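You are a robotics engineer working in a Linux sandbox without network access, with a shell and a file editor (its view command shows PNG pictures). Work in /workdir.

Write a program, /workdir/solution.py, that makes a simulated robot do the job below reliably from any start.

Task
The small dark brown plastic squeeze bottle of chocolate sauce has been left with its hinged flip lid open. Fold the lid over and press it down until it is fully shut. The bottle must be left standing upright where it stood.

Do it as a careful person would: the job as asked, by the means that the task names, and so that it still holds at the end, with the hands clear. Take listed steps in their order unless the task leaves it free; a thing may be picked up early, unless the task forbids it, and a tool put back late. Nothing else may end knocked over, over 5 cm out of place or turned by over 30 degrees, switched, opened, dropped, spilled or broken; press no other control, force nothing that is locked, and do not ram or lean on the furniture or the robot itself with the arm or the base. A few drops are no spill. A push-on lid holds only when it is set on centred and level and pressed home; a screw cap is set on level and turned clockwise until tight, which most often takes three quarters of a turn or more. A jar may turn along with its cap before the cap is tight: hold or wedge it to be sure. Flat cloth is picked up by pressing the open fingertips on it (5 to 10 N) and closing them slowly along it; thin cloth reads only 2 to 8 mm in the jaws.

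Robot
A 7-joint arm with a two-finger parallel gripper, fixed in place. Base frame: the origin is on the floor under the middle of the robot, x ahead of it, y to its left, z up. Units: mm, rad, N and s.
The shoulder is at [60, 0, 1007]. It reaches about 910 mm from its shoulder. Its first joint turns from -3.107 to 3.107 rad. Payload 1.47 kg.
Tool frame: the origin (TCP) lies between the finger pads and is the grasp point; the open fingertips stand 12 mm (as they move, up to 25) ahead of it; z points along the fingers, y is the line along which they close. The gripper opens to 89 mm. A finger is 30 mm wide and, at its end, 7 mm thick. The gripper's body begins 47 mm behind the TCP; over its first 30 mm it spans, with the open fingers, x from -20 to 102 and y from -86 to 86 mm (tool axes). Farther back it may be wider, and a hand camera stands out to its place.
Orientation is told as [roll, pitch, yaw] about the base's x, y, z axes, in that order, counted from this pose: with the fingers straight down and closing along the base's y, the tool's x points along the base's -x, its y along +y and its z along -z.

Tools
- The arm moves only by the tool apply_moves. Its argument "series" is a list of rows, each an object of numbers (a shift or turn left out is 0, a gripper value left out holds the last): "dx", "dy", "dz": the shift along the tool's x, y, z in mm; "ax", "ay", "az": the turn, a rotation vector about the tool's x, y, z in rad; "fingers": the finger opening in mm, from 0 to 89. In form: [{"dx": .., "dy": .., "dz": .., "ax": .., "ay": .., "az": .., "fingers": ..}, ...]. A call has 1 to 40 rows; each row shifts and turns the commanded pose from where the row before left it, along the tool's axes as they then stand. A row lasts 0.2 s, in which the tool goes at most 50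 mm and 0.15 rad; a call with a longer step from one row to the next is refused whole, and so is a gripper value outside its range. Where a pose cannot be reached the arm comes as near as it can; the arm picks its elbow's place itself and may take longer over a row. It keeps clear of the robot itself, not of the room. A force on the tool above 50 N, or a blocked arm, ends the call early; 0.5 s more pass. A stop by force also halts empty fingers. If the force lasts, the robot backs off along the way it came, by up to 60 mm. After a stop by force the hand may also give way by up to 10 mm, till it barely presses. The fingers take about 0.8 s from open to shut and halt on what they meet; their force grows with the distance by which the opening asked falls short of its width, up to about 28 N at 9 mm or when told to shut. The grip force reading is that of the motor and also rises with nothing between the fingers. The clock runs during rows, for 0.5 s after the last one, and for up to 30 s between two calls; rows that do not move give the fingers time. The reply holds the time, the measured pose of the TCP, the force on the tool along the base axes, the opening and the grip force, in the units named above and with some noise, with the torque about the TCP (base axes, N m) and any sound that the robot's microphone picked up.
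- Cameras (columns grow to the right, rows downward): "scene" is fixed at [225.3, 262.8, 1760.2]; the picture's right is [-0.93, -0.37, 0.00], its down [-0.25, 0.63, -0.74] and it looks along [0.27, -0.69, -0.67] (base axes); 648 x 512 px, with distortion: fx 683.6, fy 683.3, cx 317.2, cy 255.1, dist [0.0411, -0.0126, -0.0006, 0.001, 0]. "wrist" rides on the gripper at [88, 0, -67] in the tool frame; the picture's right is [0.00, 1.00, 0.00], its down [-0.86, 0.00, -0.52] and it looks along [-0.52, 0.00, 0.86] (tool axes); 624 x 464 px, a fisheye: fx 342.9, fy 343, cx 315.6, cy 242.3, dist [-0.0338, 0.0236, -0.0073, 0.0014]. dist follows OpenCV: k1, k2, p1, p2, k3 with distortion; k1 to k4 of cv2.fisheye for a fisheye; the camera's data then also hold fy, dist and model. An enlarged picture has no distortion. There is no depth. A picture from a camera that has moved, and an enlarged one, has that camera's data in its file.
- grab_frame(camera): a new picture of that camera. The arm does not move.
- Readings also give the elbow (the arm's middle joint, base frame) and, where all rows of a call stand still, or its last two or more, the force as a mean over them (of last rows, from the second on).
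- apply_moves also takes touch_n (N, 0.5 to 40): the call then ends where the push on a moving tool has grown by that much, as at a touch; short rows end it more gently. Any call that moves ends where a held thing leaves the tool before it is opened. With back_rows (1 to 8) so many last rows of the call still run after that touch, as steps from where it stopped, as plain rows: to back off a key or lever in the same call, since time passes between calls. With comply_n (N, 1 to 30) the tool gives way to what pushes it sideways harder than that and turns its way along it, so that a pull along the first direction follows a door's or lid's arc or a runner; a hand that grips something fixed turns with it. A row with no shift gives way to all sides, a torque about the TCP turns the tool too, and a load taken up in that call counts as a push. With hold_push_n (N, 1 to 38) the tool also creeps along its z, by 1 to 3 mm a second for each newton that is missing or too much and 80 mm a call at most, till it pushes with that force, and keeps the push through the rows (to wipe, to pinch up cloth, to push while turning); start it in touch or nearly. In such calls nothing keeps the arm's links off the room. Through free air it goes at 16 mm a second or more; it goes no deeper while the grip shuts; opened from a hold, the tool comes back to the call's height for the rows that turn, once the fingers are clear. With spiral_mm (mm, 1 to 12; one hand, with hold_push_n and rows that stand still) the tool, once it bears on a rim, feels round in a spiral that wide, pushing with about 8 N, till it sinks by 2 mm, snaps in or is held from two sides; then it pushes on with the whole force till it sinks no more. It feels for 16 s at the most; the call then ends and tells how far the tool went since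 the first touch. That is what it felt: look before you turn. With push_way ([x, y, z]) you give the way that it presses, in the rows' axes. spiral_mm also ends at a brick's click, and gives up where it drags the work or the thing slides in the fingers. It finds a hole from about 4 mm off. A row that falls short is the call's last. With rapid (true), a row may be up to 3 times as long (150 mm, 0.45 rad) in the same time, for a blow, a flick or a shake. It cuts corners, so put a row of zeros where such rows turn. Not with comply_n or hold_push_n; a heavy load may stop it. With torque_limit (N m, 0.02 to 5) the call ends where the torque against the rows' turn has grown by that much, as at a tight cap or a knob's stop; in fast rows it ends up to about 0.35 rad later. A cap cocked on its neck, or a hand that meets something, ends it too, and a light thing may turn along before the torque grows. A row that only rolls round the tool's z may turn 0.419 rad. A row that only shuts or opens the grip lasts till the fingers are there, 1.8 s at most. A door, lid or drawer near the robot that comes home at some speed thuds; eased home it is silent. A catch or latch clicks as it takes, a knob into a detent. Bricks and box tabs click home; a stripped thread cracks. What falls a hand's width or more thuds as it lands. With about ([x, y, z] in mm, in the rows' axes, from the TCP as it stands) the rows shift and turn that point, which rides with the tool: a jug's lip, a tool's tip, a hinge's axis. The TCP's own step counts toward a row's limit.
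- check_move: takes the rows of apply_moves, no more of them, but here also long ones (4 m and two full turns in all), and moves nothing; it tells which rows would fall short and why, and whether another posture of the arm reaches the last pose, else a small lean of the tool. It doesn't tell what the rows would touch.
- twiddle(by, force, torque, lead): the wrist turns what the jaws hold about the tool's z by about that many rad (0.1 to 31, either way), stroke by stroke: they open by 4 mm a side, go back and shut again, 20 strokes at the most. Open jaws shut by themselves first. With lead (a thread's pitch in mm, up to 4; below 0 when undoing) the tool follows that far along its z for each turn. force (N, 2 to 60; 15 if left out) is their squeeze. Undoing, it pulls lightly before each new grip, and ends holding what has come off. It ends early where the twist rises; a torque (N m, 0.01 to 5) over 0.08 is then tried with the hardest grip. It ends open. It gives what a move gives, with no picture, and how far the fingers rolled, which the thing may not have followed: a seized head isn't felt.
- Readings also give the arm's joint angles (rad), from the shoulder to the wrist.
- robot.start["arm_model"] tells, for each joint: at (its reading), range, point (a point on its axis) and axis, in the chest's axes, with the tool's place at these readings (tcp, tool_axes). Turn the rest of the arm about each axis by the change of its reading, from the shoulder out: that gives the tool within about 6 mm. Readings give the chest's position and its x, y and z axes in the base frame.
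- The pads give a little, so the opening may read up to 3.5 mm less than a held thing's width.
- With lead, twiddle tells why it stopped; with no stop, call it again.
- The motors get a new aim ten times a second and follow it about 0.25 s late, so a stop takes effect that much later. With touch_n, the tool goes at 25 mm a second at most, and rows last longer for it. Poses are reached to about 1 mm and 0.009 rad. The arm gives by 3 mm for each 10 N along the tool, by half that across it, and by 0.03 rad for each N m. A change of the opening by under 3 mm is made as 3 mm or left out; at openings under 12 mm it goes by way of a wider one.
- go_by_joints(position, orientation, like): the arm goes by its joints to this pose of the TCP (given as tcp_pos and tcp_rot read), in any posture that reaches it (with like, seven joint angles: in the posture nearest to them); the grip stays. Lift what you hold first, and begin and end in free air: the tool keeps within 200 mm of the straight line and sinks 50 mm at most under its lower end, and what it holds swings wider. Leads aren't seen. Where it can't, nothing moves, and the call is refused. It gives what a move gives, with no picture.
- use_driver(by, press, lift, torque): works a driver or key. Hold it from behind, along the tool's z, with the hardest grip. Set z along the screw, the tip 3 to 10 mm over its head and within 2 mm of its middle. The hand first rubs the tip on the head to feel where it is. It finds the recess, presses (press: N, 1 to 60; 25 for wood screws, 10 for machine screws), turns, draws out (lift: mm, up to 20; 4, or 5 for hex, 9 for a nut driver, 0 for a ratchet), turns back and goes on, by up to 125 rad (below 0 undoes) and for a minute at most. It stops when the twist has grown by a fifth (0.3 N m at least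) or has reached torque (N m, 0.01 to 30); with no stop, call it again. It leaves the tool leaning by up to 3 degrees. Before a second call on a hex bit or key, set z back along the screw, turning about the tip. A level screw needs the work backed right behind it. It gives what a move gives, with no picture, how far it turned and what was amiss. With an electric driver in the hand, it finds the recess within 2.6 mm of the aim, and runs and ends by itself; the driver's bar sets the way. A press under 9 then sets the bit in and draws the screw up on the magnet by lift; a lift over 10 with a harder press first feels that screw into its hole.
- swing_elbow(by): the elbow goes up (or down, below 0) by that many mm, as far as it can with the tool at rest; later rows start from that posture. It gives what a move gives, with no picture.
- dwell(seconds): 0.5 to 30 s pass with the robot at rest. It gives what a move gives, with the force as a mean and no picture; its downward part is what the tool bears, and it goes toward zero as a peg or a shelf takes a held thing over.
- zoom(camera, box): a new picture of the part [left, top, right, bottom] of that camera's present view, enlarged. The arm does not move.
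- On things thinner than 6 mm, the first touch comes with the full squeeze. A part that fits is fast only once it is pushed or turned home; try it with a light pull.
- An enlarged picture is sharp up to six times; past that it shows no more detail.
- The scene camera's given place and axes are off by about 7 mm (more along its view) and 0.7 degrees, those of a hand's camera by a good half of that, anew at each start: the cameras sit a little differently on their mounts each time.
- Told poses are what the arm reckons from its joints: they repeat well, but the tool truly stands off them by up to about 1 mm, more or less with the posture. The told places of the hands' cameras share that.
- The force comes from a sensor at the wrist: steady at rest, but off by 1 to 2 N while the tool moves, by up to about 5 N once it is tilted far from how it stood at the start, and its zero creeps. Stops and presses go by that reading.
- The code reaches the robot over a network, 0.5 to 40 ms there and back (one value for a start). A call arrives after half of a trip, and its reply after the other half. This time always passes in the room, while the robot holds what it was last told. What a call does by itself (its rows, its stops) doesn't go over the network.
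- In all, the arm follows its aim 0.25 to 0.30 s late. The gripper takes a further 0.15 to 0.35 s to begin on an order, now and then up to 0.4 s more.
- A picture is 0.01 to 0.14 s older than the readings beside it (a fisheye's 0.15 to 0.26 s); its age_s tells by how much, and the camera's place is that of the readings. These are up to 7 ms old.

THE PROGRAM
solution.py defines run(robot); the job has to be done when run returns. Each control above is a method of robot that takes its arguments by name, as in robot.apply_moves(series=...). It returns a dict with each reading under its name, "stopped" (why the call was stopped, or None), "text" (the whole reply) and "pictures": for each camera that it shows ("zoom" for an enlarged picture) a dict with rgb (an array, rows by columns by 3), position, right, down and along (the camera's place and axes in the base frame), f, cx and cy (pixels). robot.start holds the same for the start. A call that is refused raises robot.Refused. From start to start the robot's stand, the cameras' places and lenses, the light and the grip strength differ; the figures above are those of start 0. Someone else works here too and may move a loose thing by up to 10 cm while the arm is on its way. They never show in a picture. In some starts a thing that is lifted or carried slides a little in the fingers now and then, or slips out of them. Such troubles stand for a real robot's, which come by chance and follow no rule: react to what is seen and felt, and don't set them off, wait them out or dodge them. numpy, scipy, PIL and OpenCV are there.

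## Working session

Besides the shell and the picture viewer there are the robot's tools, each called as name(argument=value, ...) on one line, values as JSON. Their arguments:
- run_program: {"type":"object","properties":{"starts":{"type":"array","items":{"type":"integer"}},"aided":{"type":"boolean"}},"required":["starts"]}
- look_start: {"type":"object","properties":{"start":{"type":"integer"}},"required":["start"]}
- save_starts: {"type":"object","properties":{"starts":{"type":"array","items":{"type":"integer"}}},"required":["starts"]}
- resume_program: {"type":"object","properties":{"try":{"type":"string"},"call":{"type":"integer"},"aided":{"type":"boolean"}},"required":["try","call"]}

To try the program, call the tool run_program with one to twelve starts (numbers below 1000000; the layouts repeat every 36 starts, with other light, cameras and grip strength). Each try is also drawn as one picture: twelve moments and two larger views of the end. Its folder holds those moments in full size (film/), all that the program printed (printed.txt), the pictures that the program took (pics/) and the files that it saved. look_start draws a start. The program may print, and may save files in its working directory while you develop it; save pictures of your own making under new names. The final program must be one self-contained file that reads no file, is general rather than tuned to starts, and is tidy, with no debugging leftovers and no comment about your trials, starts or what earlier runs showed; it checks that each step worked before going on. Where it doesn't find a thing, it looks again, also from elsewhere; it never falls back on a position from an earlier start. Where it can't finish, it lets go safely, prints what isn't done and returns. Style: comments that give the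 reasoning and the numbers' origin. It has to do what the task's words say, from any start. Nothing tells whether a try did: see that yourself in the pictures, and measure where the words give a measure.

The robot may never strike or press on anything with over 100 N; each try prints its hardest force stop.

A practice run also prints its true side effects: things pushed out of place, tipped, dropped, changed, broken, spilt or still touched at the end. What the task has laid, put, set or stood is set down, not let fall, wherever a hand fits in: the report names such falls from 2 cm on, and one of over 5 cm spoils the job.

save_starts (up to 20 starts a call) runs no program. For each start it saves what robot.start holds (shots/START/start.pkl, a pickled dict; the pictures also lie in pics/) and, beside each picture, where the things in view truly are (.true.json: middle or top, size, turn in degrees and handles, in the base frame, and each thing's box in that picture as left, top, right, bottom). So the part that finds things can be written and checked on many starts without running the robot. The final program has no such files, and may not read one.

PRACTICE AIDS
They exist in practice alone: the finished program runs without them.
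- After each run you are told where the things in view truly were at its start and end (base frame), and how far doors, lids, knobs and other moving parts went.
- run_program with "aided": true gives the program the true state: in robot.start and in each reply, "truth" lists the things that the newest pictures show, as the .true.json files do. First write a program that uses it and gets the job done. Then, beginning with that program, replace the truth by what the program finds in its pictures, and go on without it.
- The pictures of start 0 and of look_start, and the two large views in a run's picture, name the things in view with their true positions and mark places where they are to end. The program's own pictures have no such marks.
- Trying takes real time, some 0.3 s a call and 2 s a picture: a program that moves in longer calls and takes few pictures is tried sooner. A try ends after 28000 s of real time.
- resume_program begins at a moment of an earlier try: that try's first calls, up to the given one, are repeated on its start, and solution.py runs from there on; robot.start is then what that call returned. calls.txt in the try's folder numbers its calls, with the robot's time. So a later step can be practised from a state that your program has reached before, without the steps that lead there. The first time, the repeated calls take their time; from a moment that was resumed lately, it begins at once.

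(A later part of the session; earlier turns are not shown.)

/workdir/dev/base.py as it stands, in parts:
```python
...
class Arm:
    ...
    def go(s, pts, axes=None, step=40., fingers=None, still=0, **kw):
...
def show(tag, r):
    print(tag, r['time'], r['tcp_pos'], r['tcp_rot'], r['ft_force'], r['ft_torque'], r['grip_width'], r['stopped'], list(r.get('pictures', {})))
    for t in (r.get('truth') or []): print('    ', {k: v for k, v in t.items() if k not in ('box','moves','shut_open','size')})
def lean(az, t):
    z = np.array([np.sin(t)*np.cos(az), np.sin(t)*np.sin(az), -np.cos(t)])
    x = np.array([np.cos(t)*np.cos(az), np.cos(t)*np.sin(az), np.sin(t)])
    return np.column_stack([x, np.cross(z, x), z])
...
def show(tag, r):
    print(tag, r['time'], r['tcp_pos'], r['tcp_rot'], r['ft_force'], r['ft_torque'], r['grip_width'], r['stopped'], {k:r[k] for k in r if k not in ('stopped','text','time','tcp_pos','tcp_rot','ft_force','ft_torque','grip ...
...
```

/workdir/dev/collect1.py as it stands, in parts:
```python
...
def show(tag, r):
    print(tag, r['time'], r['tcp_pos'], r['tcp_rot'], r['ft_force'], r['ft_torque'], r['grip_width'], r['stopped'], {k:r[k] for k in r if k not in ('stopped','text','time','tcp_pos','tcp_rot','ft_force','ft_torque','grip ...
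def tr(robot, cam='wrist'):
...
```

run_program(starts=[0,4,5,6,7,8,9,10,11,12,13,14], aided=true)

```text
start 0: the program ran to its end; ended at 35 s after 28 calls; force stops 0; side effects: none; picture: runs/010_start0/film.png
truly, at the start (base frame, mm): chocolate sauce bottle flip lid middle [670.0, -169.0, 1083.0], turned to 120.0 degrees (shut 0.0, open 150.0)
truly, at the end (base frame, mm): chocolate sauce bottle flip lid middle [670.0, -201.0, 1071.0], turned to -0.0 degrees (shut 0.0, open 150.0); chocolate sauce bottle middle [670.0, -200.0, 983.0], turned 0.0 degrees; sponge middle [800.0, -400.0, 916.0]
truly, parts that move: chocolate sauce bottle flip lid turns from 0 (shut) to 150 (open) degrees: 120 at the start, -0 to 120 on the way, -0 at the end
[[[670.0, -181.0, 1067.0]], [-0.01, -0.585, 0.007, 2.032, 0.009, 0.82, -0.009], ('survey', 4.0, ([670.0, -181.0, 1067.0], [-1.0, 0.0, 0.0])), 18.0, (True, [1.2, -0.1, 10.6], np.float64(2.8))]

start 4: the program ran to its end; ended at 38 s after 30 calls; force stops 0; side effects: none; picture: runs/010_start4/film.png
truly, at the start (base frame, mm): chocolate sauce bottle flip lid middle [620.0, -169.0, 1083.0], turned to 120.0 degrees (shut 0.0, open 150.0)
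truly, at the end (base frame, mm): chocolate sauce bottle flip lid middle [620.0, -200.0, 1071.0], turned to -0.0 degrees (shut 0.0, open 150.0); chocolate sauce bottle middle [620.0, -200.0, 983.0], turned 0.0 degrees; sponge middle [750.0, -400.0, 916.0]
truly, parts that move: chocolate sauce bottle flip lid turns from 0 (shut) to 150 (open) degrees: 120 at the start, -0 to 120 on the way, -0 at the end
[[[620.0, -181.0, 1067.0]], [0.017, -0.583, -0.01, 2.026, -0.014, 0.829, 0.01], ('survey', 4.5, ([620.0, -181.0, 1067.0], [-1.0, 0.0, 0.0])), 18.7, (True, [-1.1, 0.7, 16.5], np.float64(3.0))]

start 5: the program ran to its end; ended at 38 s after 30 calls; force stops 0; side effects: none; picture: runs/010_start5/film.png
truly, at the start (base frame, mm): chocolate sauce bottle flip lid middle [670.0, -168.0, 1083.0], turned to 120.0 degrees (shut 0.0, open 150.0); chocolate sauce bottle middle [670.0, -200.0, 983.0], turned 0.0 degrees
truly, at the end (base frame, mm): chocolate sauce bottle flip lid middle [670.0, -201.0, 1071.0], turned to -0.0 degrees (shut 0.0, open 150.0); chocolate sauce bottle middle [670.0, -200.0, 983.0], turned 0.0 degrees; sponge middle [800.0, -400.0, 916.0]
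truly, parts that move: chocolate sauce bottle flip lid turns from 0 (shut) to 150 (open) degrees: 120 at the start, -0 to 120 on the way, -0 at the end
[[[670.0, -181.0, 1067.0]], [0.0, -0.583, 0.0, 2.025, 0.002, 0.831, 0.002], ('survey', 4.4, ([670.0, -181.0, 1067.0], [-1.0, 0.0, 0.0])), 16.6, (True, [-0.4, 0.4, 16.2], np.float64(2.8))]

start 6: the program ran to its end; ended at 41 s after 32 calls; force stops 0; side effects: none; picture: runs/010_start6/film.png
truly, at the start (base frame, mm): chocolate sauce bottle flip lid middle [670.0, -219.0, 1083.0], turned to 120.0 degrees (shut 0.0, open 150.0)
truly, at the end (base frame, mm): chocolate sauce bottle flip lid middle [670.0, -251.0, 1071.0], turned to -0.0 degrees (shut 0.0, open 150.0); chocolate sauce bottle middle [670.0, -250.0, 983.0], turned 0.0 degrees; sponge middle [800.0, -450.0, 916.0]
truly, parts that move: chocolate sauce bottle flip lid turns from 0 (shut) to 150 (open) degrees: 120 at the start, -0 to 120 on the way, -0 at the end
[[[670.0, -231.0, 1067.0]], [0.003, -0.585, -0.003, 2.032, 0.0, 0.822, 0.002], ('survey', 4.4, ([670.0, -231.0, 1067.0], [-1.0, 0.0, 0.0])), 16.4, (True, [2.7, -0.9, 22.1], np.float64(3.3))]

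start 7: the program ran to its end; ended at 51 s after 38 calls; force stops 0; side effects: none; picture: runs/010_start7/film.png
truly, at the start (base frame, mm): chocolate sauce bottle flip lid middle [620.0, -119.0, 1083.0], turned to 120.0 degrees (shut 0.0, open 150.0)
truly, at the end (base frame, mm): chocolate sauce bottle flip lid middle [620.0, -151.0, 1071.0], turned to -0.0 degrees (shut 0.0, open 150.0); chocolate sauce bottle middle [620.0, -150.0, 983.0], turned 0.0 degrees; sponge middle [750.0, -350.0, 916.0]
truly, parts that move: chocolate sauce bottle flip lid turns from 0 (shut) to 150 (open) degrees: 120 at the start, 0 to 120 on the way, -0 at the end
[[[620.0, -131.0, 1067.0]], [0.019, -0.581, -0.01, 2.023, -0.023, 0.831, 0.017], ('survey', 4.3, ([620.0, -131.0, 1067.0], [-1.0, 0.0, 0.0])), 18.1, (False, [-0.8, -0.2, 2.6], np.float64(1.2))]

start 8: the program ran to its end; ended at 37 s after 30 calls; force stops 0; side effects: none; picture: runs/010_start8/film.png
truly, at the start (base frame, mm): chocolate sauce bottle flip lid middle [620.0, -219.0, 1083.0], turned to 120.0 degrees (shut 0.0, open 150.0); chocolate sauce bottle middle [620.0, -250.0, 983.0], turned 0.0 degrees
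truly, at the end (base frame, mm): chocolate sauce bottle flip lid middle [620.0, -251.0, 1071.0], turned to -0.0 degrees (shut 0.0, open 150.0); chocolate sauce bottle middle [620.0, -250.0, 983.0], turned 0.0 degrees; sponge middle [750.0, -450.0, 916.0]
truly, parts that move: chocolate sauce bottle flip lid turns from 0 (shut) to 150 (open) degrees: 120 at the start, -0 to 120 on the way, -0 at the end
[[[620.0, -231.0, 1067.0]], [0.0, -0.583, -0.002, 2.025, 0.003, 0.829, -0.005], ('survey', 4.2, ([620.0, -231.0, 1067.0], [-1.0, 0.0, 0.0])), 15.0, (True, [1.0, 0.6, 16.2], np.float64(3.1))]

start 9: the program ran to its end; ended at 34 s after 27 calls; force stops 0; side effects: none; picture: runs/010_start9/film.png
truly, at the start (base frame, mm): chocolate sauce bottle flip lid middle [620.0, -169.0, 1083.0], turned to 120.0 degrees (shut 0.0, open 150.0)
truly, at the end (base frame, mm): chocolate sauce bottle flip lid middle [620.0, -201.0, 1071.0], turned to -0.0 degrees (shut 0.0, open 150.0); chocolate sauce bottle middle [620.0, -200.0, 983.0], turned 0.0 degrees; sponge middle [750.0, -400.0, 916.0]
truly, parts that move: chocolate sauce bottle flip lid turns from 0 (shut) to 150 (open) degrees: 120 at the start, -0 to 120 on the way, -0 at the end
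[[[620.0, -181.0, 1067.0]], [0.021, -0.583, -0.016, 2.025, -0.016, 0.831, 0.007], ('survey', 4.4, ([620.0, -181.0, 1067.0], [-1.0, 0.0, 0.0])), 18.8, (True, [-1.4, 0.1, 8.6], np.float64(2.8))]

start 10: the program ran to its end; ended at 37 s after 29 calls; force stops 0; side effects: none; picture: runs/010_start10/film.png
truly, at the start (base frame, mm): chocolate sauce bottle flip lid middle [670.0, -169.0, 1083.0], turned to 120.0 degrees (shut 0.0, open 150.0); chocolate sauce bottle middle [670.0, -200.0, 983.0], turned 0.0 degrees
truly, at the end (base frame, mm): chocolate sauce bottle flip lid middle [670.0, -201.0, 1071.0], turned to -0.0 degrees (shut 0.0, open 150.0); chocolate sauce bottle middle [670.0, -200.0, 983.0], turned 0.0 degrees; sponge middle [800.0, -400.0, 916.0]
truly, parts that move: chocolate sauce bottle flip lid turns from 0 (shut) to 150 (open) degrees: 120 at the start, -0 to 120 on the way, -0 at the end
[[[670.0, -181.0, 1067.0]], [0.024, -0.583, -0.019, 2.028, -0.014, 0.826, 0.009], ('survey', 4.7, ([670.0, -181.0, 1067.0], [-1.0, 0.0, 0.0])), 19.6, (True, [1.8, -0.4, 13.5], np.float64(3.0))]

start 11: the program ran to its end; ended at 40 s after 31 calls; force stops 0; side effects: none; picture: runs/010_start11/film.png
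truly, at the start (base frame, mm): chocolate sauce bottle flip lid middle [670.0, -219.0, 1083.0], turned to 120.0 degrees (shut 0.0, open 150.0)
truly, at the end (base frame, mm): chocolate sauce bottle flip lid middle [670.0, -251.0, 1071.0], turned to -0.0 degrees (shut 0.0, open 150.0); chocolate sauce bottle middle [670.0, -250.0, 983.0], turned 0.0 degrees; sponge middle [800.0, -450.0, 916.0]
truly, parts that move: chocolate sauce bottle flip lid turns from 0 (shut) to 150 (open) degrees: 120 at the start, -0 to 120 on the way, -0 at the end
[[[670.0, -231.0, 1067.0]], [-0.01, -0.583, 0.007, 2.026, 0.007, 0.826, -0.005], ('survey', 4.0, ([670.0, -231.0, 1067.0], [-1.0, 0.0, 0.0])), 17.0, (True, [1.3, -0.1, 19.1], np.float64(3.2))]

start 12: the program ran to its end; ended at 37 s after 30 calls; force stops 0; side effects: none; picture: runs/010_start12/film.png
truly, at the start (base frame, mm): chocolate sauce bottle flip lid middle [620.0, -119.0, 1083.0], turned to 120.0 degrees (shut 0.0, open 150.0)
truly, at the end (base frame, mm): chocolate sauce bottle flip lid middle [620.0, -151.0, 1071.0], turned to -0.0 degrees (shut 0.0, open 150.0); chocolate sauce bottle middle [620.0, -150.0, 983.0], turned 0.0 degrees; sponge middle [750.0, -350.0, 916.0]
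truly, parts that move: chocolate sauce bottle flip lid turns from 0 (shut) to 150 (open) degrees: 120 at the start, -0 to 120 on the way, -0 at the end
[[[620.0, -131.0, 1067.0]], [-0.002, -0.585, 0.002, 2.028, 0.005, 0.826, -0.007], ('survey', 4.1, ([620.0, -131.0, 1067.0], [-1.0, 0.0, 0.0])), 19.5, (True, [-1.1, 0.3, 17.0], np.float64(2.9))]

start 13: the program ran to its end; ended at 34 s after 27 calls; force stops 0; side effects: none; picture: runs/010_start13/film.png
truly, at the start (base frame, mm): chocolate sauce bottle flip lid middle [620.0, -218.0, 1083.0], turned to 120.0 degrees (shut 0.0, open 150.0); chocolate sauce bottle middle [620.0, -250.0, 983.0], turned 0.0 degrees
truly, at the end (base frame, mm): chocolate sauce bottle flip lid middle [620.0, -250.0, 1071.0], turned to 0.0 degrees (shut 0.0, open 150.0); chocolate sauce bottle middle [620.0, -250.0, 983.0], turned 0.0 degrees; sponge middle [750.0, -450.0, 916.0]
truly, parts that move: chocolate sauce bottle flip lid turns from 0 (shut) to 150 (open) degrees: 120 at the start, 0 to 120 on the way, 0 at the end
[[[620.0, -231.0, 1067.0]], [0.002, -0.586, -0.002, 2.033, 0.002, 0.82, 0.0], ('survey', 4.3, ([620.0, -231.0, 1067.0], [-1.0, 0.0, 0.0])), 20.8, (True, [0.1, 0.3, 8.6], np.float64(2.7))]

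start 14: the program ran to its end; ended at 35 s after 28 calls; force stops 0; side effects: none; picture: runs/010_start14/film.png
truly, at the start (base frame, mm): chocolate sauce bottle flip lid middle [620.0, -168.0, 1083.0], turned to 120.0 degrees (shut 0.0, open 150.0); chocolate sauce bottle middle [620.0, -200.0, 983.0], turned 0.0 degrees
truly, at the end (base frame, mm): chocolate sauce bottle flip lid middle [620.0, -200.0, 1071.0], turned to -0.0 degrees (shut 0.0, open 150.0); chocolate sauce bottle middle [620.0, -200.0, 983.0], turned 0.0 degrees; sponge middle [750.0, -400.0, 916.0]
truly, parts that move: chocolate sauce bottle flip lid turns from 0 (shut) to 150 (open) degrees: 120 at the start, -0 to 120 on the way, -0 at the end
[[[620.0, -181.0, 1067.0]], [0.002, -0.585, 0.0, 2.03, -0.002, 0.822, 0.0], ('survey', 4.4, ([620.0, -181.0, 1067.0], [-1.0, 0.0, 0.0])), 17.8, (True, [0.7, -0.7, 10.1], np.float64(2.7))]
```

```bash
cd /workdir; cat runs/010_start7/calls.txt | sed -n 14,34p | tr '\n' ';'; cat dev/base.py > solution.py; cat >> solution.py <<'EOF'
def run(robot):
    a = Arm(robot); R=lean(0,np.radians(30))
    r = a.go(a.pos -[0,0,40], R, step=2.5, touch_n=4); show('t',r); print()
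    for z in range(20):
        r = a.go(a.pos + [0, 0, -3], R, step=1.5, still=2); show('p',r); print()
        if r['ft_force'][2] > 44 or r['stopped']: break
EOF
```

```text
14 21.0 s apply_moves;15 22.7 s apply_moves;16 22.8 s grab_frame;17 25.8 s apply_moves;18 27.2 s apply_moves;19 28.6 s apply_moves;20 29.9 s apply_moves;21 31.3 s apply_moves;22 32.7 s apply_moves;23 34.0 s apply_moves;24 35.4 s apply_moves;25 36.8 s apply_moves;26 38.1 s apply_moves;27 39.5 s apply_moves;28 40.9 s apply_moves;29 42.2 s apply_moves;30 43.6 s apply_moves;31 45.5 s apply_moves;32 46.8 s apply_moves;33 48.2 s apply_moves;34 48.2 s grab_frame;
```

resume_program(try="runs/010_start7", call=16, aided=true)

```text
start 7: the program ran to its end; ended at 45 s after 15 calls; force stops 0; side effects: chocolate sauce lid is still touched; picture: runs/011_start7/film.png
truly, at the start (base frame, mm): chocolate sauce bottle flip lid middle [620.0, -119.0, 1083.0], turned to 120.0 degrees (shut 0.0, open 150.0)
truly, at the end (base frame, mm): chocolate sauce bottle flip lid middle [621.0, -151.0, 1071.0], turned to -0.0 degrees (shut 0.0, open 150.0); chocolate sauce bottle middle [620.0, -150.0, 983.0], turned 0.0 degrees; sponge middle [750.0, -350.0, 916.0]; lime half middle [820.0, 153.0, 913.0], turned 10.0 degrees; spirit measure middle [900.0, -450.0, 944.0], turned -90.0 degrees; cream soda bottle middle [1006.0, 26.0, 1012.0], turned -138.0 degrees
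truly, parts that move: chocolate sauce bottle flip lid turns from 0 (shut) to 150 (open) degrees: 120 at the start, 0 to 120 on the way, -0 at the end
t 25.8 [622.2, -158.2, 1105.3] [0.1, 0.2, 0.4] stopped in row 12: the force on the tool changed by as much as was asked; the commanded pose now lies on the row's line, as far along as the tool got ["stopped in row 12: the force on the tool changed by as much as was asked; the commanded pose now lies on the row's line, as far along as the tool got"]
p 27.2 [622.1, -158.5, 1105.1] [-0.03, -0.13, 2.3] None []
p 28.5 [621.9, -158.5, 1103.6] [0.41, -1.28, 4.84] None ['heard: click']
p 29.9 [621.8, -158.6, 1103.4] [-0.07, -1.0, 8.04] None []
p 31.3 [622.0, -158.7, 1103.4] [-0.68, -0.69, 11.0] None []
p 32.6 [622.0, -158.6, 1103.3] [-1.65, -0.28, 14.26] None []
p 34.0 [622.1, -158.5, 1103.2] [-1.38, 0.19, 17.46] None []
p 35.4 [622.0, -158.7, 1103.2] [-2.39, 0.19, 20.61] None []
p 36.8 [621.9, -158.6, 1103.2] [-0.99, 0.46, 23.63] None []
p 38.1 [622.1, -158.7, 1103.1] [-1.73, 0.78, 26.6] None []
p 39.5 [622.1, -158.7, 1103.1] [-2.72, 0.96, 29.69] None []
p 40.9 [622.2, -159.4, 1102.9] [-0.82, 0.64, 32.48] None []
p 42.2 [622.1, -159.2, 1102.9] [-1.38, 0.53, 35.68] None []
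p 43.6 [622.3, -159.3, 1102.9] [-1.62, 0.54, 38.59] None []
p 45.5 [623.0, -159.2, 1103.5] [-0.99, 1.05, 41.54] stopped in row 4: the arm was blocked; the commanded pose is now the measured one ['stops so far: 1', 'stopped in row 4: the arm was blocked; the commanded pose is now the measured one']
```

```bash
cd /workdir; cat > dev/sheet.py <<'EOF'
import sys,pickle,glob,numpy as np
from PIL import Image
def sheet(ims,cols,out,size=None):
    ims=[Image.fromarray(np.ascontiguousarray(i)) for i in ims]
    if size: ims=[i.resize(size,Image.LANCZOS) for i in ims]
    w=max(i.width for i in ims); h=max(i.height for i in ims)
    M=Image.new('RGB',(w*cols,h*((len(ims)+cols-1)//cols)))
    for k,i in enumerate(ims): M.paste(i,(w*(k%cols),h*(k//cols)))
    M.save(out)
EOF
python3 -c "
import sys; sys.path.insert(0,'dev')
from sheet import *
ims=[]
for s in (0,4,8,13):
    L={e['tag']:e for e in pickle.load(open(f'runs/010_start{s}/log.pkl','rb'))}
    ims+=[L[t]['pic']['rgb'] for t in ('survey','top','behind','above')]
sheet(ims,4,'pics/a.png',(468,348))
"
```

```text
(no output)
```

View /workdir/pics/a.png

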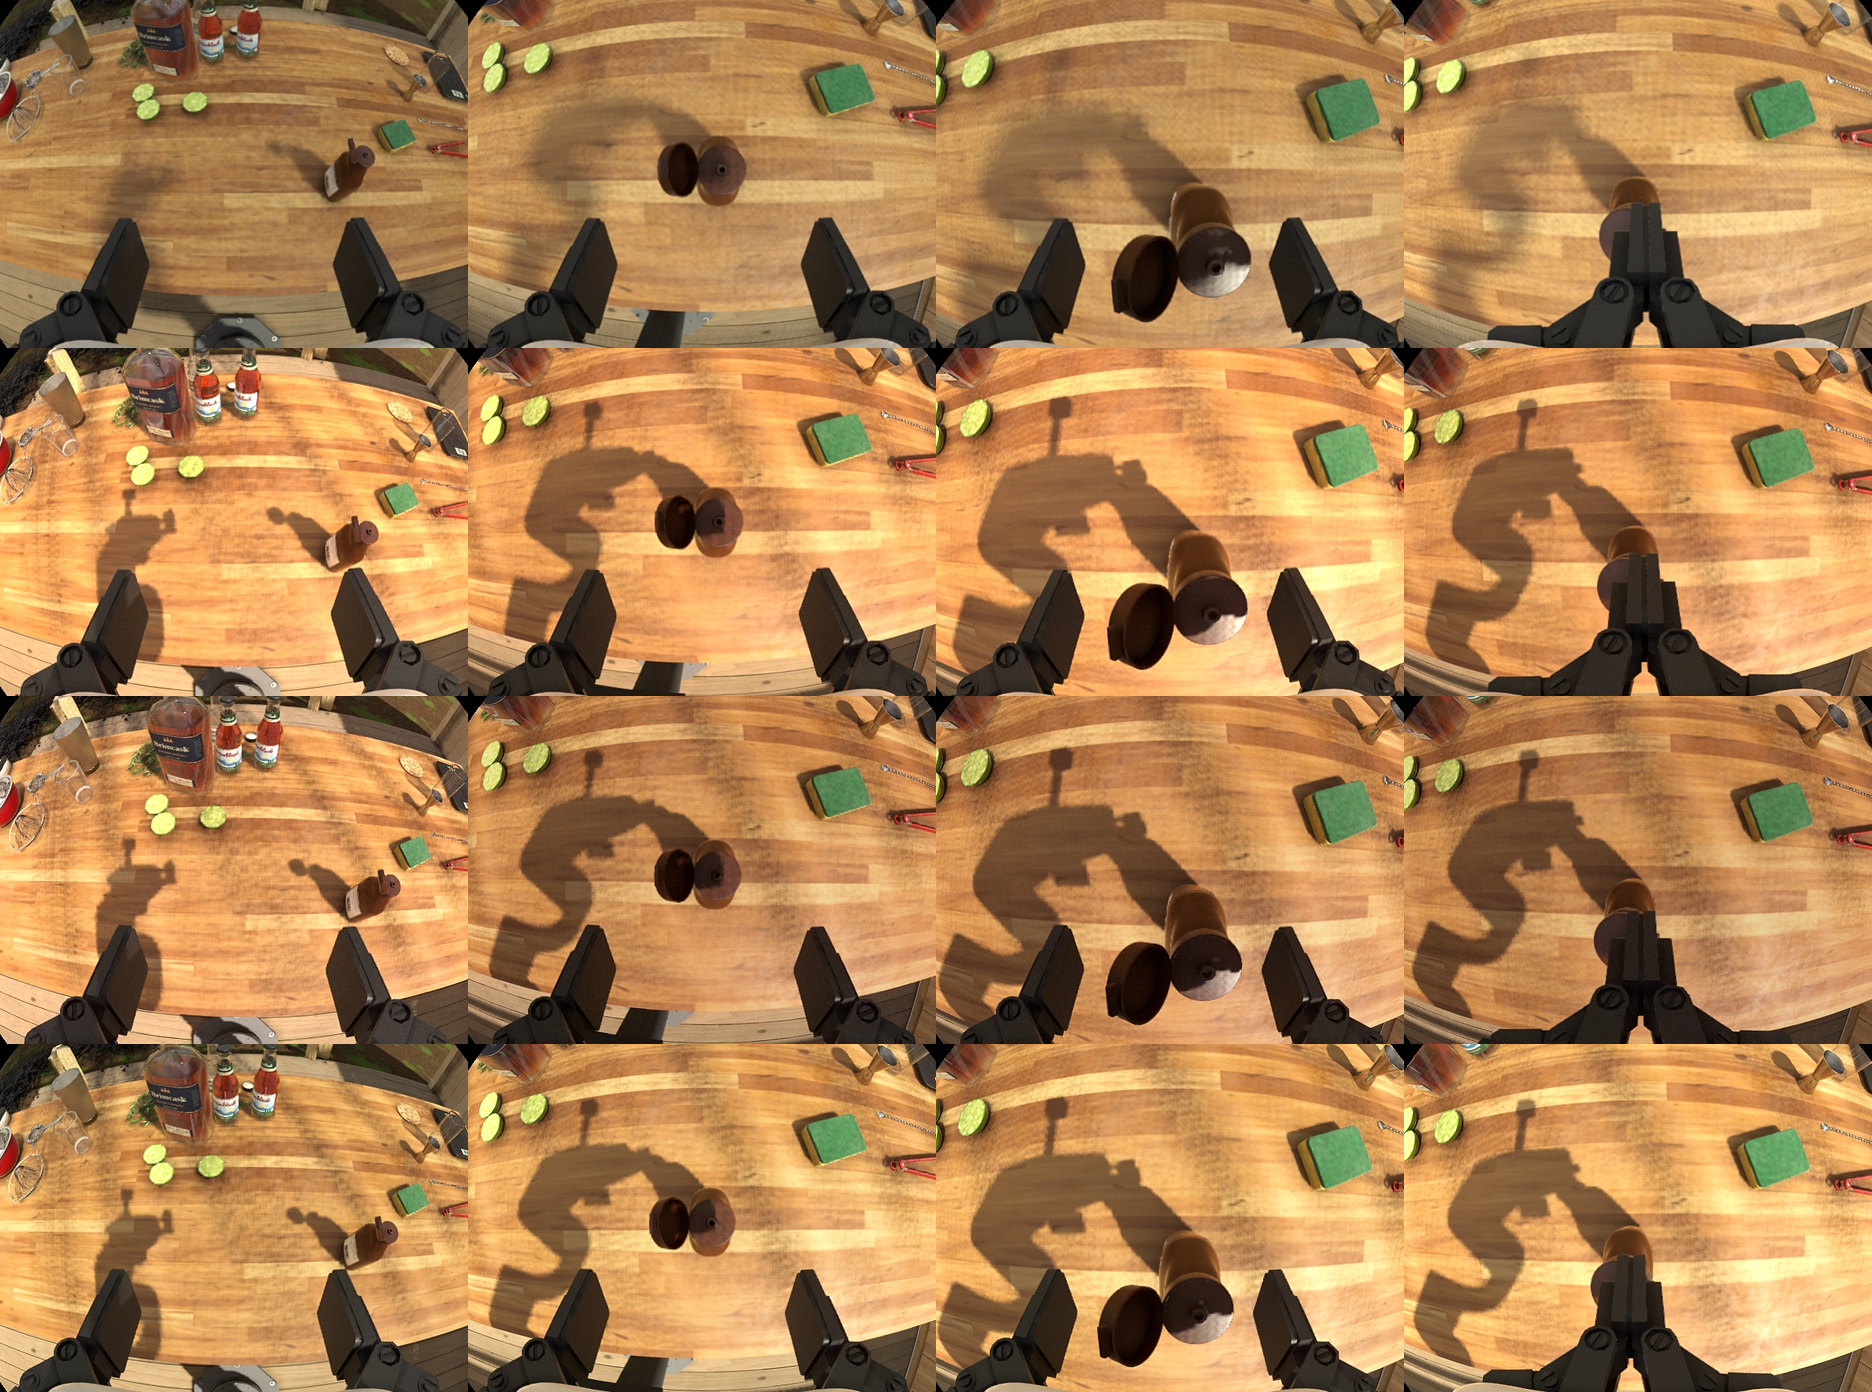

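```bash
cd /workdir; cat > dev/geo.py <<'EOF'
import sys; sys.path.insert(0,'dev')
from sheet import *
import cv2
from scipy.spatial.transform import Rotation as Rot
from scipy.optimize import least_squares
from scipy.ndimage import map_coordinates
np.set_printoptions(precision=2,suppress=True,linewidth=160)
def project(e,P,m):
    p=e['pic']; T=e['axes']
    d=(P-p['position'])@T-m[:3]
    d=d@Rot.from_rotvec(m[3:]).as_matrix()@T.T
    x,y,z=d@p['right'],d@p['down'],d@p['along']
    if p.get('model')=='fisheye':
        r=np.hypot(x,y)+1e-9; t=np.arctan2(r,z); k=p['dist']
        s=t*(1+k[0]*t**2+k[1]*t**4+k[2]*t**6+k[3]*t**8)/r
    else: s=1/z
    return np.stack([p['cx']+p['f']*x*s,p['cy']+p.get('fy',p['f'])*y*s],-1)
q=np.linspace(0,2*np.pi,96,endpoint=False)
def ring(a,b,z,n=2):
    c,s=np.cos(q),np.sin(q); r=(abs(c)**n+abs(s)**n)**(-1/n)
    return np.stack([a*c*r,b*s*r,z+0*q],-1)
def parts(g,th):
    rc,zc,rl,uc,n0,n1,zh,rh=g
    cap=np.vstack([ring(rc,rc,-13),ring(rc,rc,zc)])
    L=np.vstack([ring(rl,rl,n0),ring(rl,rl,n1)]); u=uc-L[:,1]; n=L[:,2]
    lid=np.stack([L[:,0],19-u*np.cos(th)+n*np.sin(th),1+u*np.sin(th)+n*np.cos(th)],-1)
    return [lid,cap,ring(rh,rh,zh)]
def hull(e,P,m,step=4):
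    uv=project(e,P,m); h=cv2.convexHull(uv.astype('f4'),returnPoints=False)[:,0]; h=np.append(h,h[0])
    l=np.r_[0,np.cumsum(np.linalg.norm(np.diff(uv[h],axis=0),axis=1))]; t=np.arange(0,l[-1],step); i=np.searchsorted(l,t,'right')-1
    w=(t-l[i])/(l[i+1]-l[i]); d=uv[h[i+1]]-uv[h[i]]; d/=np.linalg.norm(d,axis=1)[:,None]
    return h[i],h[i+1],w[:,None],np.stack([d[:,1],-d[:,0]],-1),uv[h]
def edge(img,uv,n,w):
    t=np.arange(-w-1,w+1.01,0.5); pts=uv[:,None]+n[:,None]*t[None,:,None]
    pr=np.stack([map_coordinates(img[...,c],[pts[...,1],pts[...,0]],order=1,mode='nearest') for c in range(3)],-1)
    g=np.linalg.norm(pr[:,4:]-pr[:,:-4],axis=-1); t=t[2:-2]
    k=np.argmax(g*np.exp(-(t/w)**2/2),1); wt=g**4*(abs(t[None]-t[k][:,None])<=1.5)+1e-12
    return (wt*t).sum(1)/wt.sum(1), g[np.arange(len(k)),k]
if __name__=='__main__':
    L=pickle.load(open('runs/007_start1/log.pkl','rb')); c=np.array([670,-250,1066.]); th=np.radians(120)
    V=[e for e in L if e['tag'][0]=='z']
    x=np.r_[0,0,0,0,0,0, 18.5,-1,19,19,-0.5,9.5,5,2.3,0,0,0]
    for it,w in enumerate([25,20,12,8,6,4,3,3]):
        obs=[]
        for e in V:
            img=cv2.GaussianBlur(e['pic']['rgb'].astype('f4'),(0,0),1); above=[]
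            for k,P in enumerate(parts(x[6:14],th)):
                if k==2 and it<3: continue
                P=P+c+x[14:]; a,b,f,n,poly=hull(e,P,x[:6]); uv=project(e,P[a]*(1-f)+P[b]*f,x[:6])
                ok=(uv>5).all(1)&(uv<618).all(1)
                for pl in above[:1]: ok&=np.array([cv2.pointPolygonTest(pl.astype('f4'),tuple(map(float,p)),True)<-4 for p in uv])
                if k==1: ok&=(a>=96)|(b>=96)
                above.append(poly); d,g=edge(img,uv,n,w); ok&=g>12
                obs.append((e,k,a[ok],b[ok],f[ok],n[ok],(uv+n*d[:,None])[ok]))
        x0=x.copy()
        def res(x):
            PP=parts(x[6:14],th); r=[]
            for e,k,a,b,f,n,t in obs:
                P=PP[k]+c+x[14:]; r.append(((project(e,P[a]*(1-f)+P[b]*f,x[:6])-t)*n).sum(1))
            return np.r_[np.concatenate(r),(x[6:14]-x0[6:14])*(30 if it<2 else 1),x[14:]*30]
        s=least_squares(res,x,loss='cauchy',f_scale=max(1,w/4),x_scale=np.r_[1,1,1,.01,.01,.01,np.ones(11)]); x=s.x; x[14:]=0
        print(x[:3],np.degrees(x[3:6]),x[6:],np.median(abs(s.fun)))
    np.save('dev/m1.npy',x)
    body=[(17,16.5,-14,2),(20,18,-20,2),(27,18.5,-35,2.2),(35.5,22,-55,2.6),(36,23,-62,2.6),(36,23,-160,2.6),(33,20,-166,2.6)]
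    ims=[]
    for e in L:
        if e['tag'] in('z0','z1','z2','b2','b4','z7'):
            im=e['pic']['rgb'].copy()
            for P in parts(x[6:14],th)+([ring(*b) for b in body] if e['tag'][0]=='b' or e['tag']=='z0' else []):
                for p in project(e,P+c,x[:6]): cv2.circle(im,tuple(np.round(p).astype(int).tolist()),1 if e['tag'][0]=='z' else 0,(0,255,255),-1)
            ims.append(im)
    sheet(ims,3,'pics/a.png')
EOF
python3 dev/geo.py
```

```text
[ 1.94 -8.17 13.77] [-0.28 -2.38 -5.15] [17.95 -0.93 18.06 19.01 -2.33  9.58  5.    2.3   0.    0.    0.  ] 8.11146941970665
[  7.38 -11.7   20.5 ] [-0.68 -5.02 -6.2 ] [17.99 -0.96 17.63 21.54 -3.89 10.63  5.    2.3   0.    0.    0.  ] 5.780291549581662
[ 21.41 -16.16   9.56] [-1.26 -6.39 -6.87] [19.6  -2.58 18.87 24.29 -3.07 13.82  5.    2.3   0.    0.    0.  ] 4.266371505018896
[ 24.21 -17.52   7.93] [-1.89 -6.78 -6.32] [19.99 -3.61 18.91 24.53 -3.59 14.33  4.19  1.82  0.    0.    0.  ] 2.788610730539795
[ 23.46 -18.27   8.86] [-1.64 -6.83 -6.98] [20.37 -4.17 18.99 24.37 -3.47 14.29  4.38  1.93  0.    0.    0.  ] 2.3637271761213485
[ 24.95 -18.47   6.2 ] [-1.5  -6.74 -7.09] [20.79 -4.23 19.33 24.82 -3.14 14.76  4.33  2.14  0.    0.    0.  ] 1.7217525757851417
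[ 25.86 -17.99   5.11] [-1.32 -6.75 -7.05] [20.97 -4.17 19.42 25.1  -3.08 14.88  4.41  2.21  0.    0.    0.  ] 1.5513462324650538
[ 26.17 -17.42   4.94] [-1.14 -6.77 -7.03] [21.02 -4.33 19.4  25.19 -3.12 14.86  4.5   2.19  0.    0.    0.  ] 1.5839549538624154
```

View /workdir/pics/a.png

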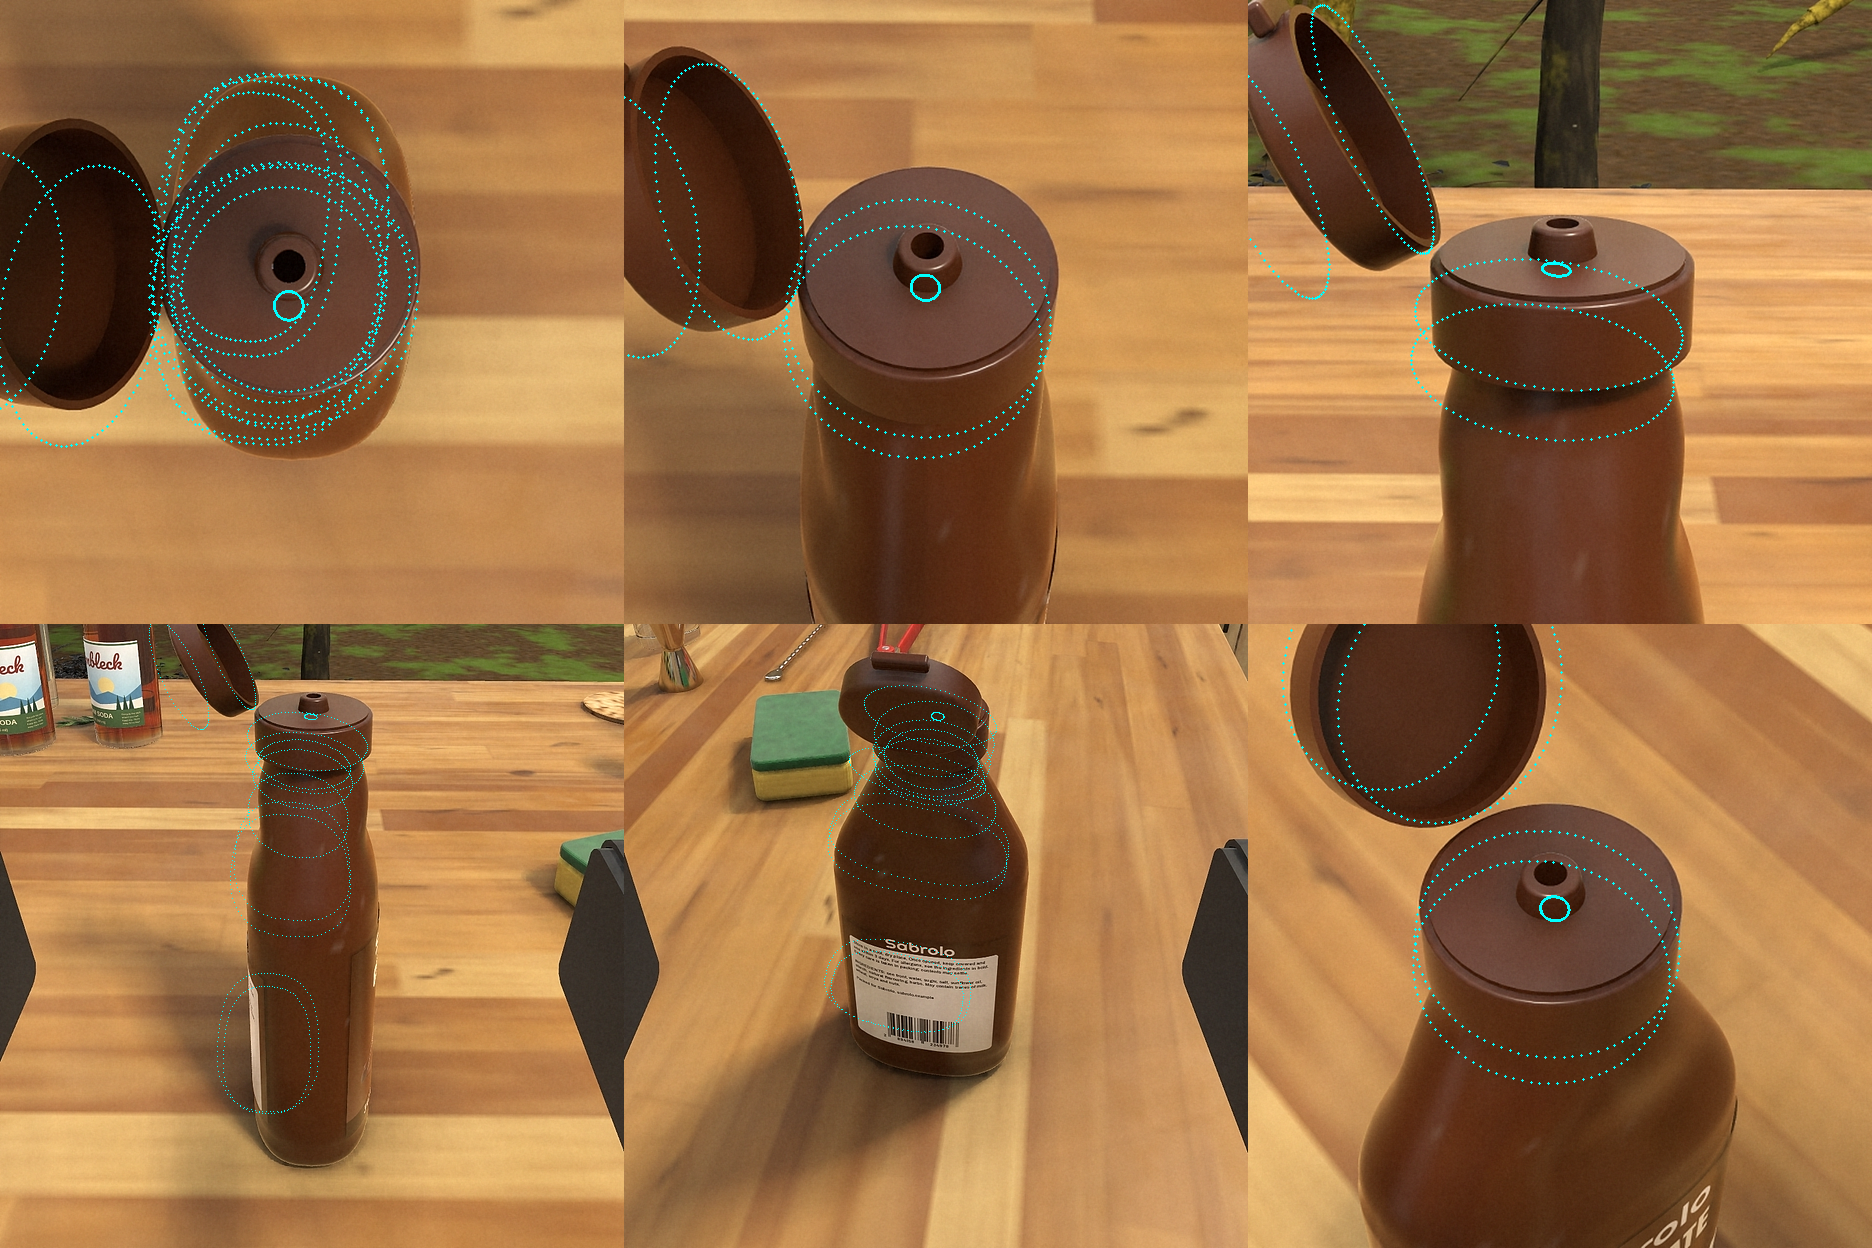

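```bash
cd /workdir; python3 - <<'EOF'
s=open('dev/geo.py').read()
s=s.replace("    for it,w in enumerate([25,20,12,8,6,4,3,3]):","""    H={'z0':(289,266),'z1':(303,245),'z2':(315,223),'z7':(302,249)}
    SG=np.r_[3,3,3,.005,.005,.005]
    x[:6]=least_squares(lambda m: np.r_[np.concatenate([project(e,c+[0,0,5],m)-H[e['tag']] for e in V if e['tag'] in H]),m/SG],np.zeros(6),x_scale=SG).x; print(x[:6])
    for it,w in enumerate([12,10,8,8,6,4,3,3]):""").replace("x[14:]*30]","x[14:]*30,x[:6]/SG]")
open('dev/geo.py','w').write(s)
EOF
python3 dev/geo.py
```

```text
[-5.62  1.64 -1.43  0.   -0.   -0.  ]
[ 0.96 -2.78  2.48] [-0.75 -2.2  -1.74] [19.2  -1.04 19.   19.83 -1.55  8.3   5.    2.3   0.    0.    0.  ] 2.0131224099249225
[ 0.8  -2.39  2.43] [-0.51 -2.12 -2.08] [19.21 -0.69 19.05 19.83 -1.45  8.23  5.    2.3   0.    0.    0.  ] 1.52773007205347
[-2.35 -2.15  4.23] [-0.49 -1.59 -2.03] [18.8   0.32 18.68 19.48 -1.59  7.63  5.    2.3   0.    0.    0.  ] 1.7044548765244034
[-4.82 -2.02  6.4 ] [-0.42 -1.25 -2.11] [18.49  1.05 18.37 19.06 -1.91  6.99  4.59  2.7   0.    0.    0.  ] 1.7601032351921995
[-6.68 -2.12  8.78] [-0.38 -1.12 -2.3 ] [18.22  1.36 18.06 18.61 -2.11  6.62  4.57  2.78  0.    0.    0.  ] 1.6332604039823384
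[-1.54 -1.97 -4.45] [-0.32 -0.56 -2.39] [19.44  1.73 19.26 20.32 -0.76  8.15  4.83  3.08  0.    0.    0.  ] 1.5377776170649708
[-5.19 -1.58 -0.6 ] [-0.2  -0.23 -2.46] [19.05  1.87 18.9  19.51 -0.8   7.56  4.76  3.05  0.    0.    0.  ] 1.1501713886202598
[-8.   -0.69  3.14] [ 0.05 -0.07 -2.47] [18.67  1.89 18.61 18.83 -0.86  7.05  4.56  2.99  0.    0.    0.  ] 1.01514373125702
```

View /workdir/pics/a.png

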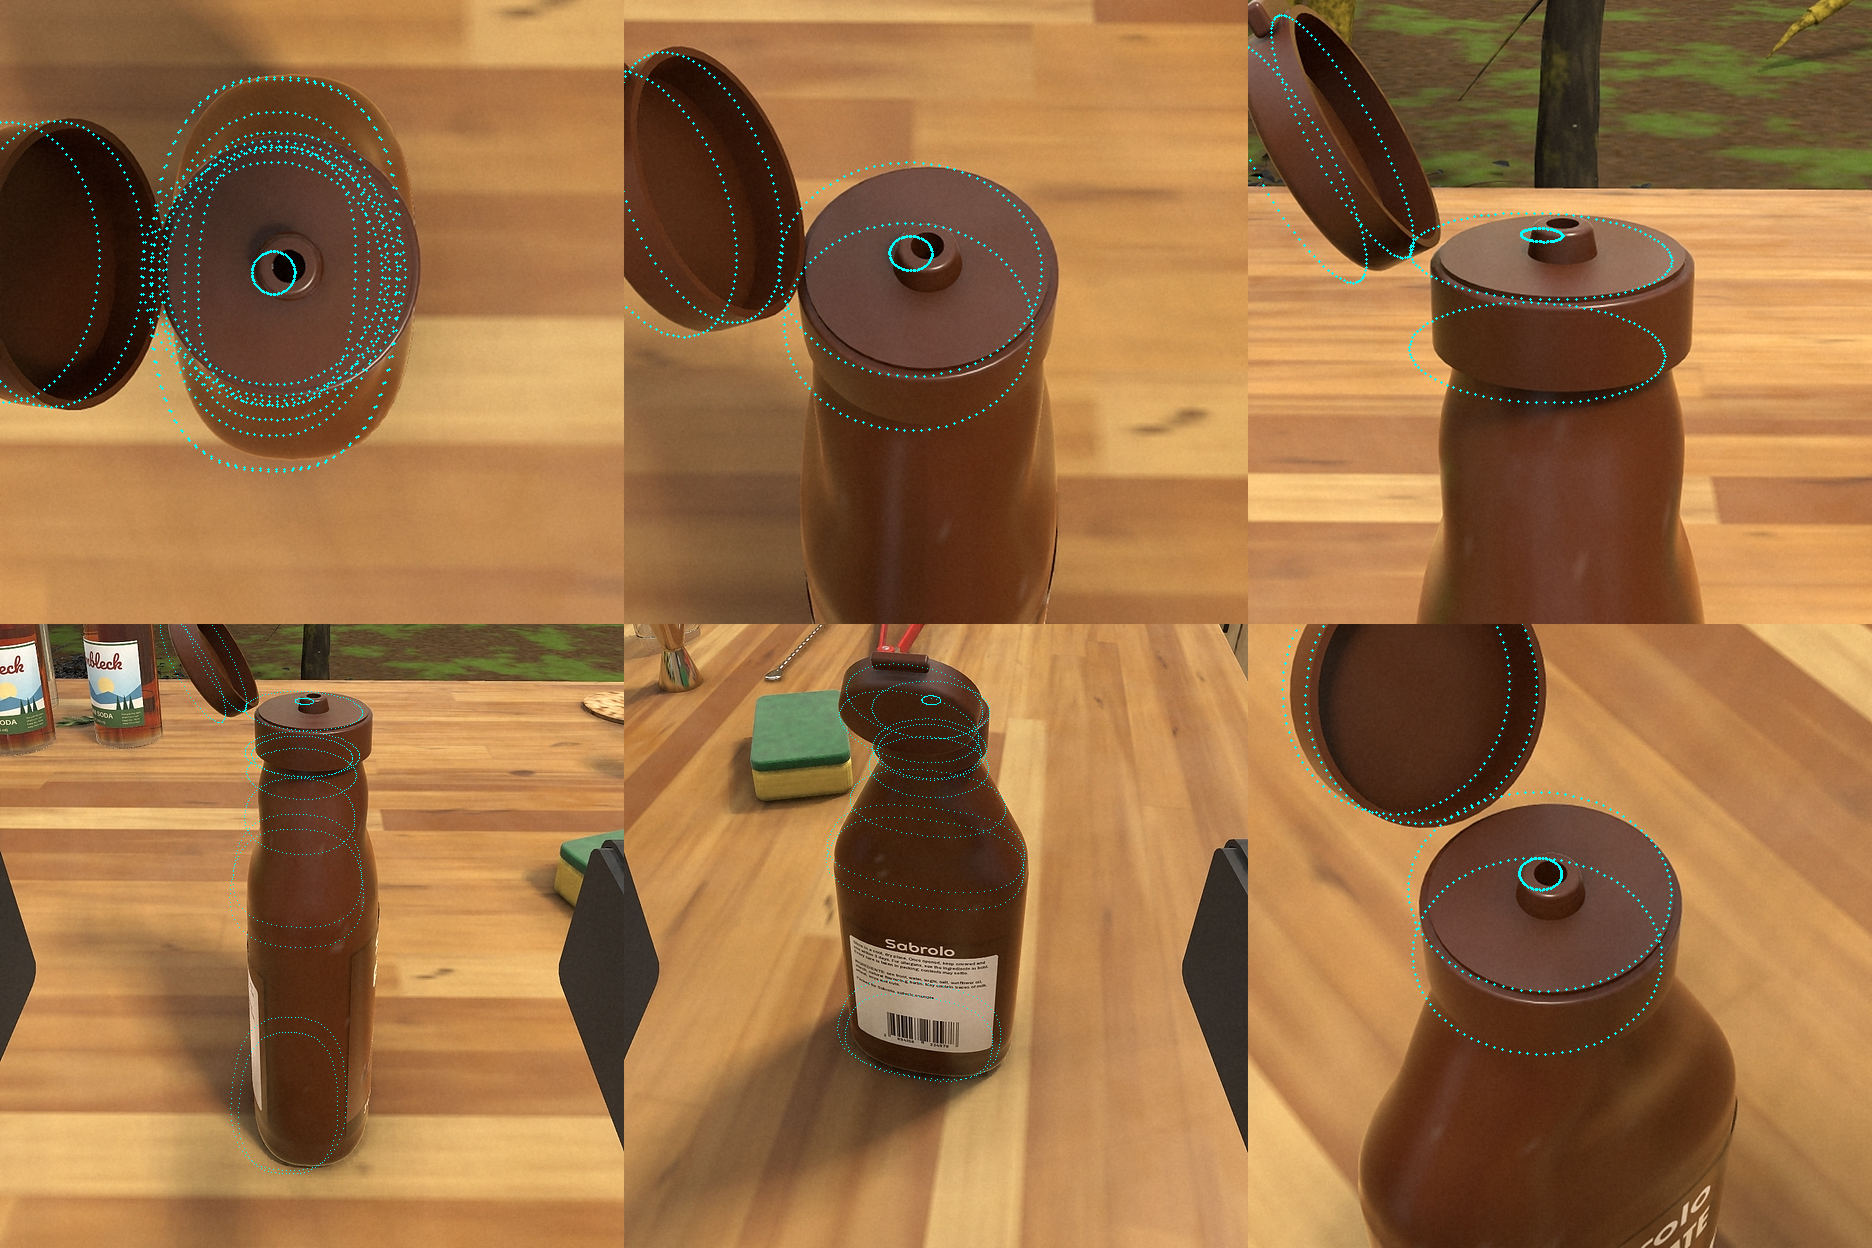

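```bash
cd /workdir; python3 - <<'EOF'
s=open('dev/geo.py').read()
s=s.replace("return np.r_[np.concatenate(r),(x[6:14]","r=np.concatenate(r)\n            if raw: return r\n            return np.r_[r*W,(x[6:14]").replace("def res(x):","def res(x,raw=False):")
s=s.replace("        s=least_squares(res,x,loss='cauchy',f_scale=max(1,w/4),x_scale=np.r_[1,1,1,.01,.01,.01,np.ones(11)]); x=s.x; x[14:]=0",
"        for _ in range(3):\n            W=0.2/np.sqrt(1+(res(x,True)/max(1,w/3))**2); s=least_squares(res,x,x_scale=np.r_[1,1,1,.01,.01,.01,np.ones(11)]); x=s.x")
s=s.replace("x[14:]*30","x[14:]*3").replace("np.median(abs(s.fun))","np.median(abs(res(x,True)))").replace("project(e,P+c,x[:6])","project(e,P+c+x[14:],x[:6])").replace("(30 if it<2 else 1)","(3 if it<1 else .2)")
s=s.replace("sheet(ims,3,'pics/a.png')","sheet(ims[2:5],3,'pics/a.png')")
open('dev/geo.py','w').write(s)
EOF
python3 dev/geo.py
```

```text
[-5.62  1.64 -1.43  0.   -0.   -0.  ]
[-2.76 -1.36 -0.4 ] [-0.37 -1.04 -1.22] [19.04 -1.09 19.27 19.13 -0.63  9.09  5.    2.3   0.34 -0.9   0.3 ] 3.0595793033461876
[-1.45  0.8  -1.16] [-0.14 -1.16 -0.93] [19.33 -0.49 19.23 20.04 -1.58  8.09  5.    2.3   0.57 -1.45  0.01] 1.7709789124954796
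[-2.84  2.35 -2.26] [ 0.04 -0.67 -0.49] [19.39 -0.27 19.32 20.3  -1.77  7.53  5.    2.3   0.71 -1.45  0.  ] 1.6457615694335204
[-3.94  3.08 -2.19] [ 0.14 -0.42 -0.27] [19.32 -0.09 19.31 20.5  -1.95  7.24  5.23  2.39  0.76 -1.47  0.  ] 1.8745752350262928
[-4.39  2.98 -2.19] [ 0.1  -0.3  -0.22] [19.32  0.04 19.31 20.66 -2.09  7.11  5.48  2.4   0.81 -1.41  0.  ] 1.5912309216894582
[-4.42  2.86 -2.37] [ 0.06 -0.27 -0.2 ] [19.36 -0.02 19.32 20.73 -2.15  7.09  5.61  2.41  0.83 -1.37  0.  ] 1.354132708332104
[-4.16  2.89 -2.45] [ 0.07 -0.32 -0.19] [19.41 -0.13 19.36 20.76 -2.17  7.05  5.62  2.41  0.81 -1.33 -0.  ] 1.1762875299980502
[-4.09  2.89 -2.38] [ 0.06 -0.36 -0.19] [19.42 -0.2  19.36 20.76 -2.17  7.03  5.61  2.41  0.81 -1.32 -0.  ] 1.1873591225046223
```

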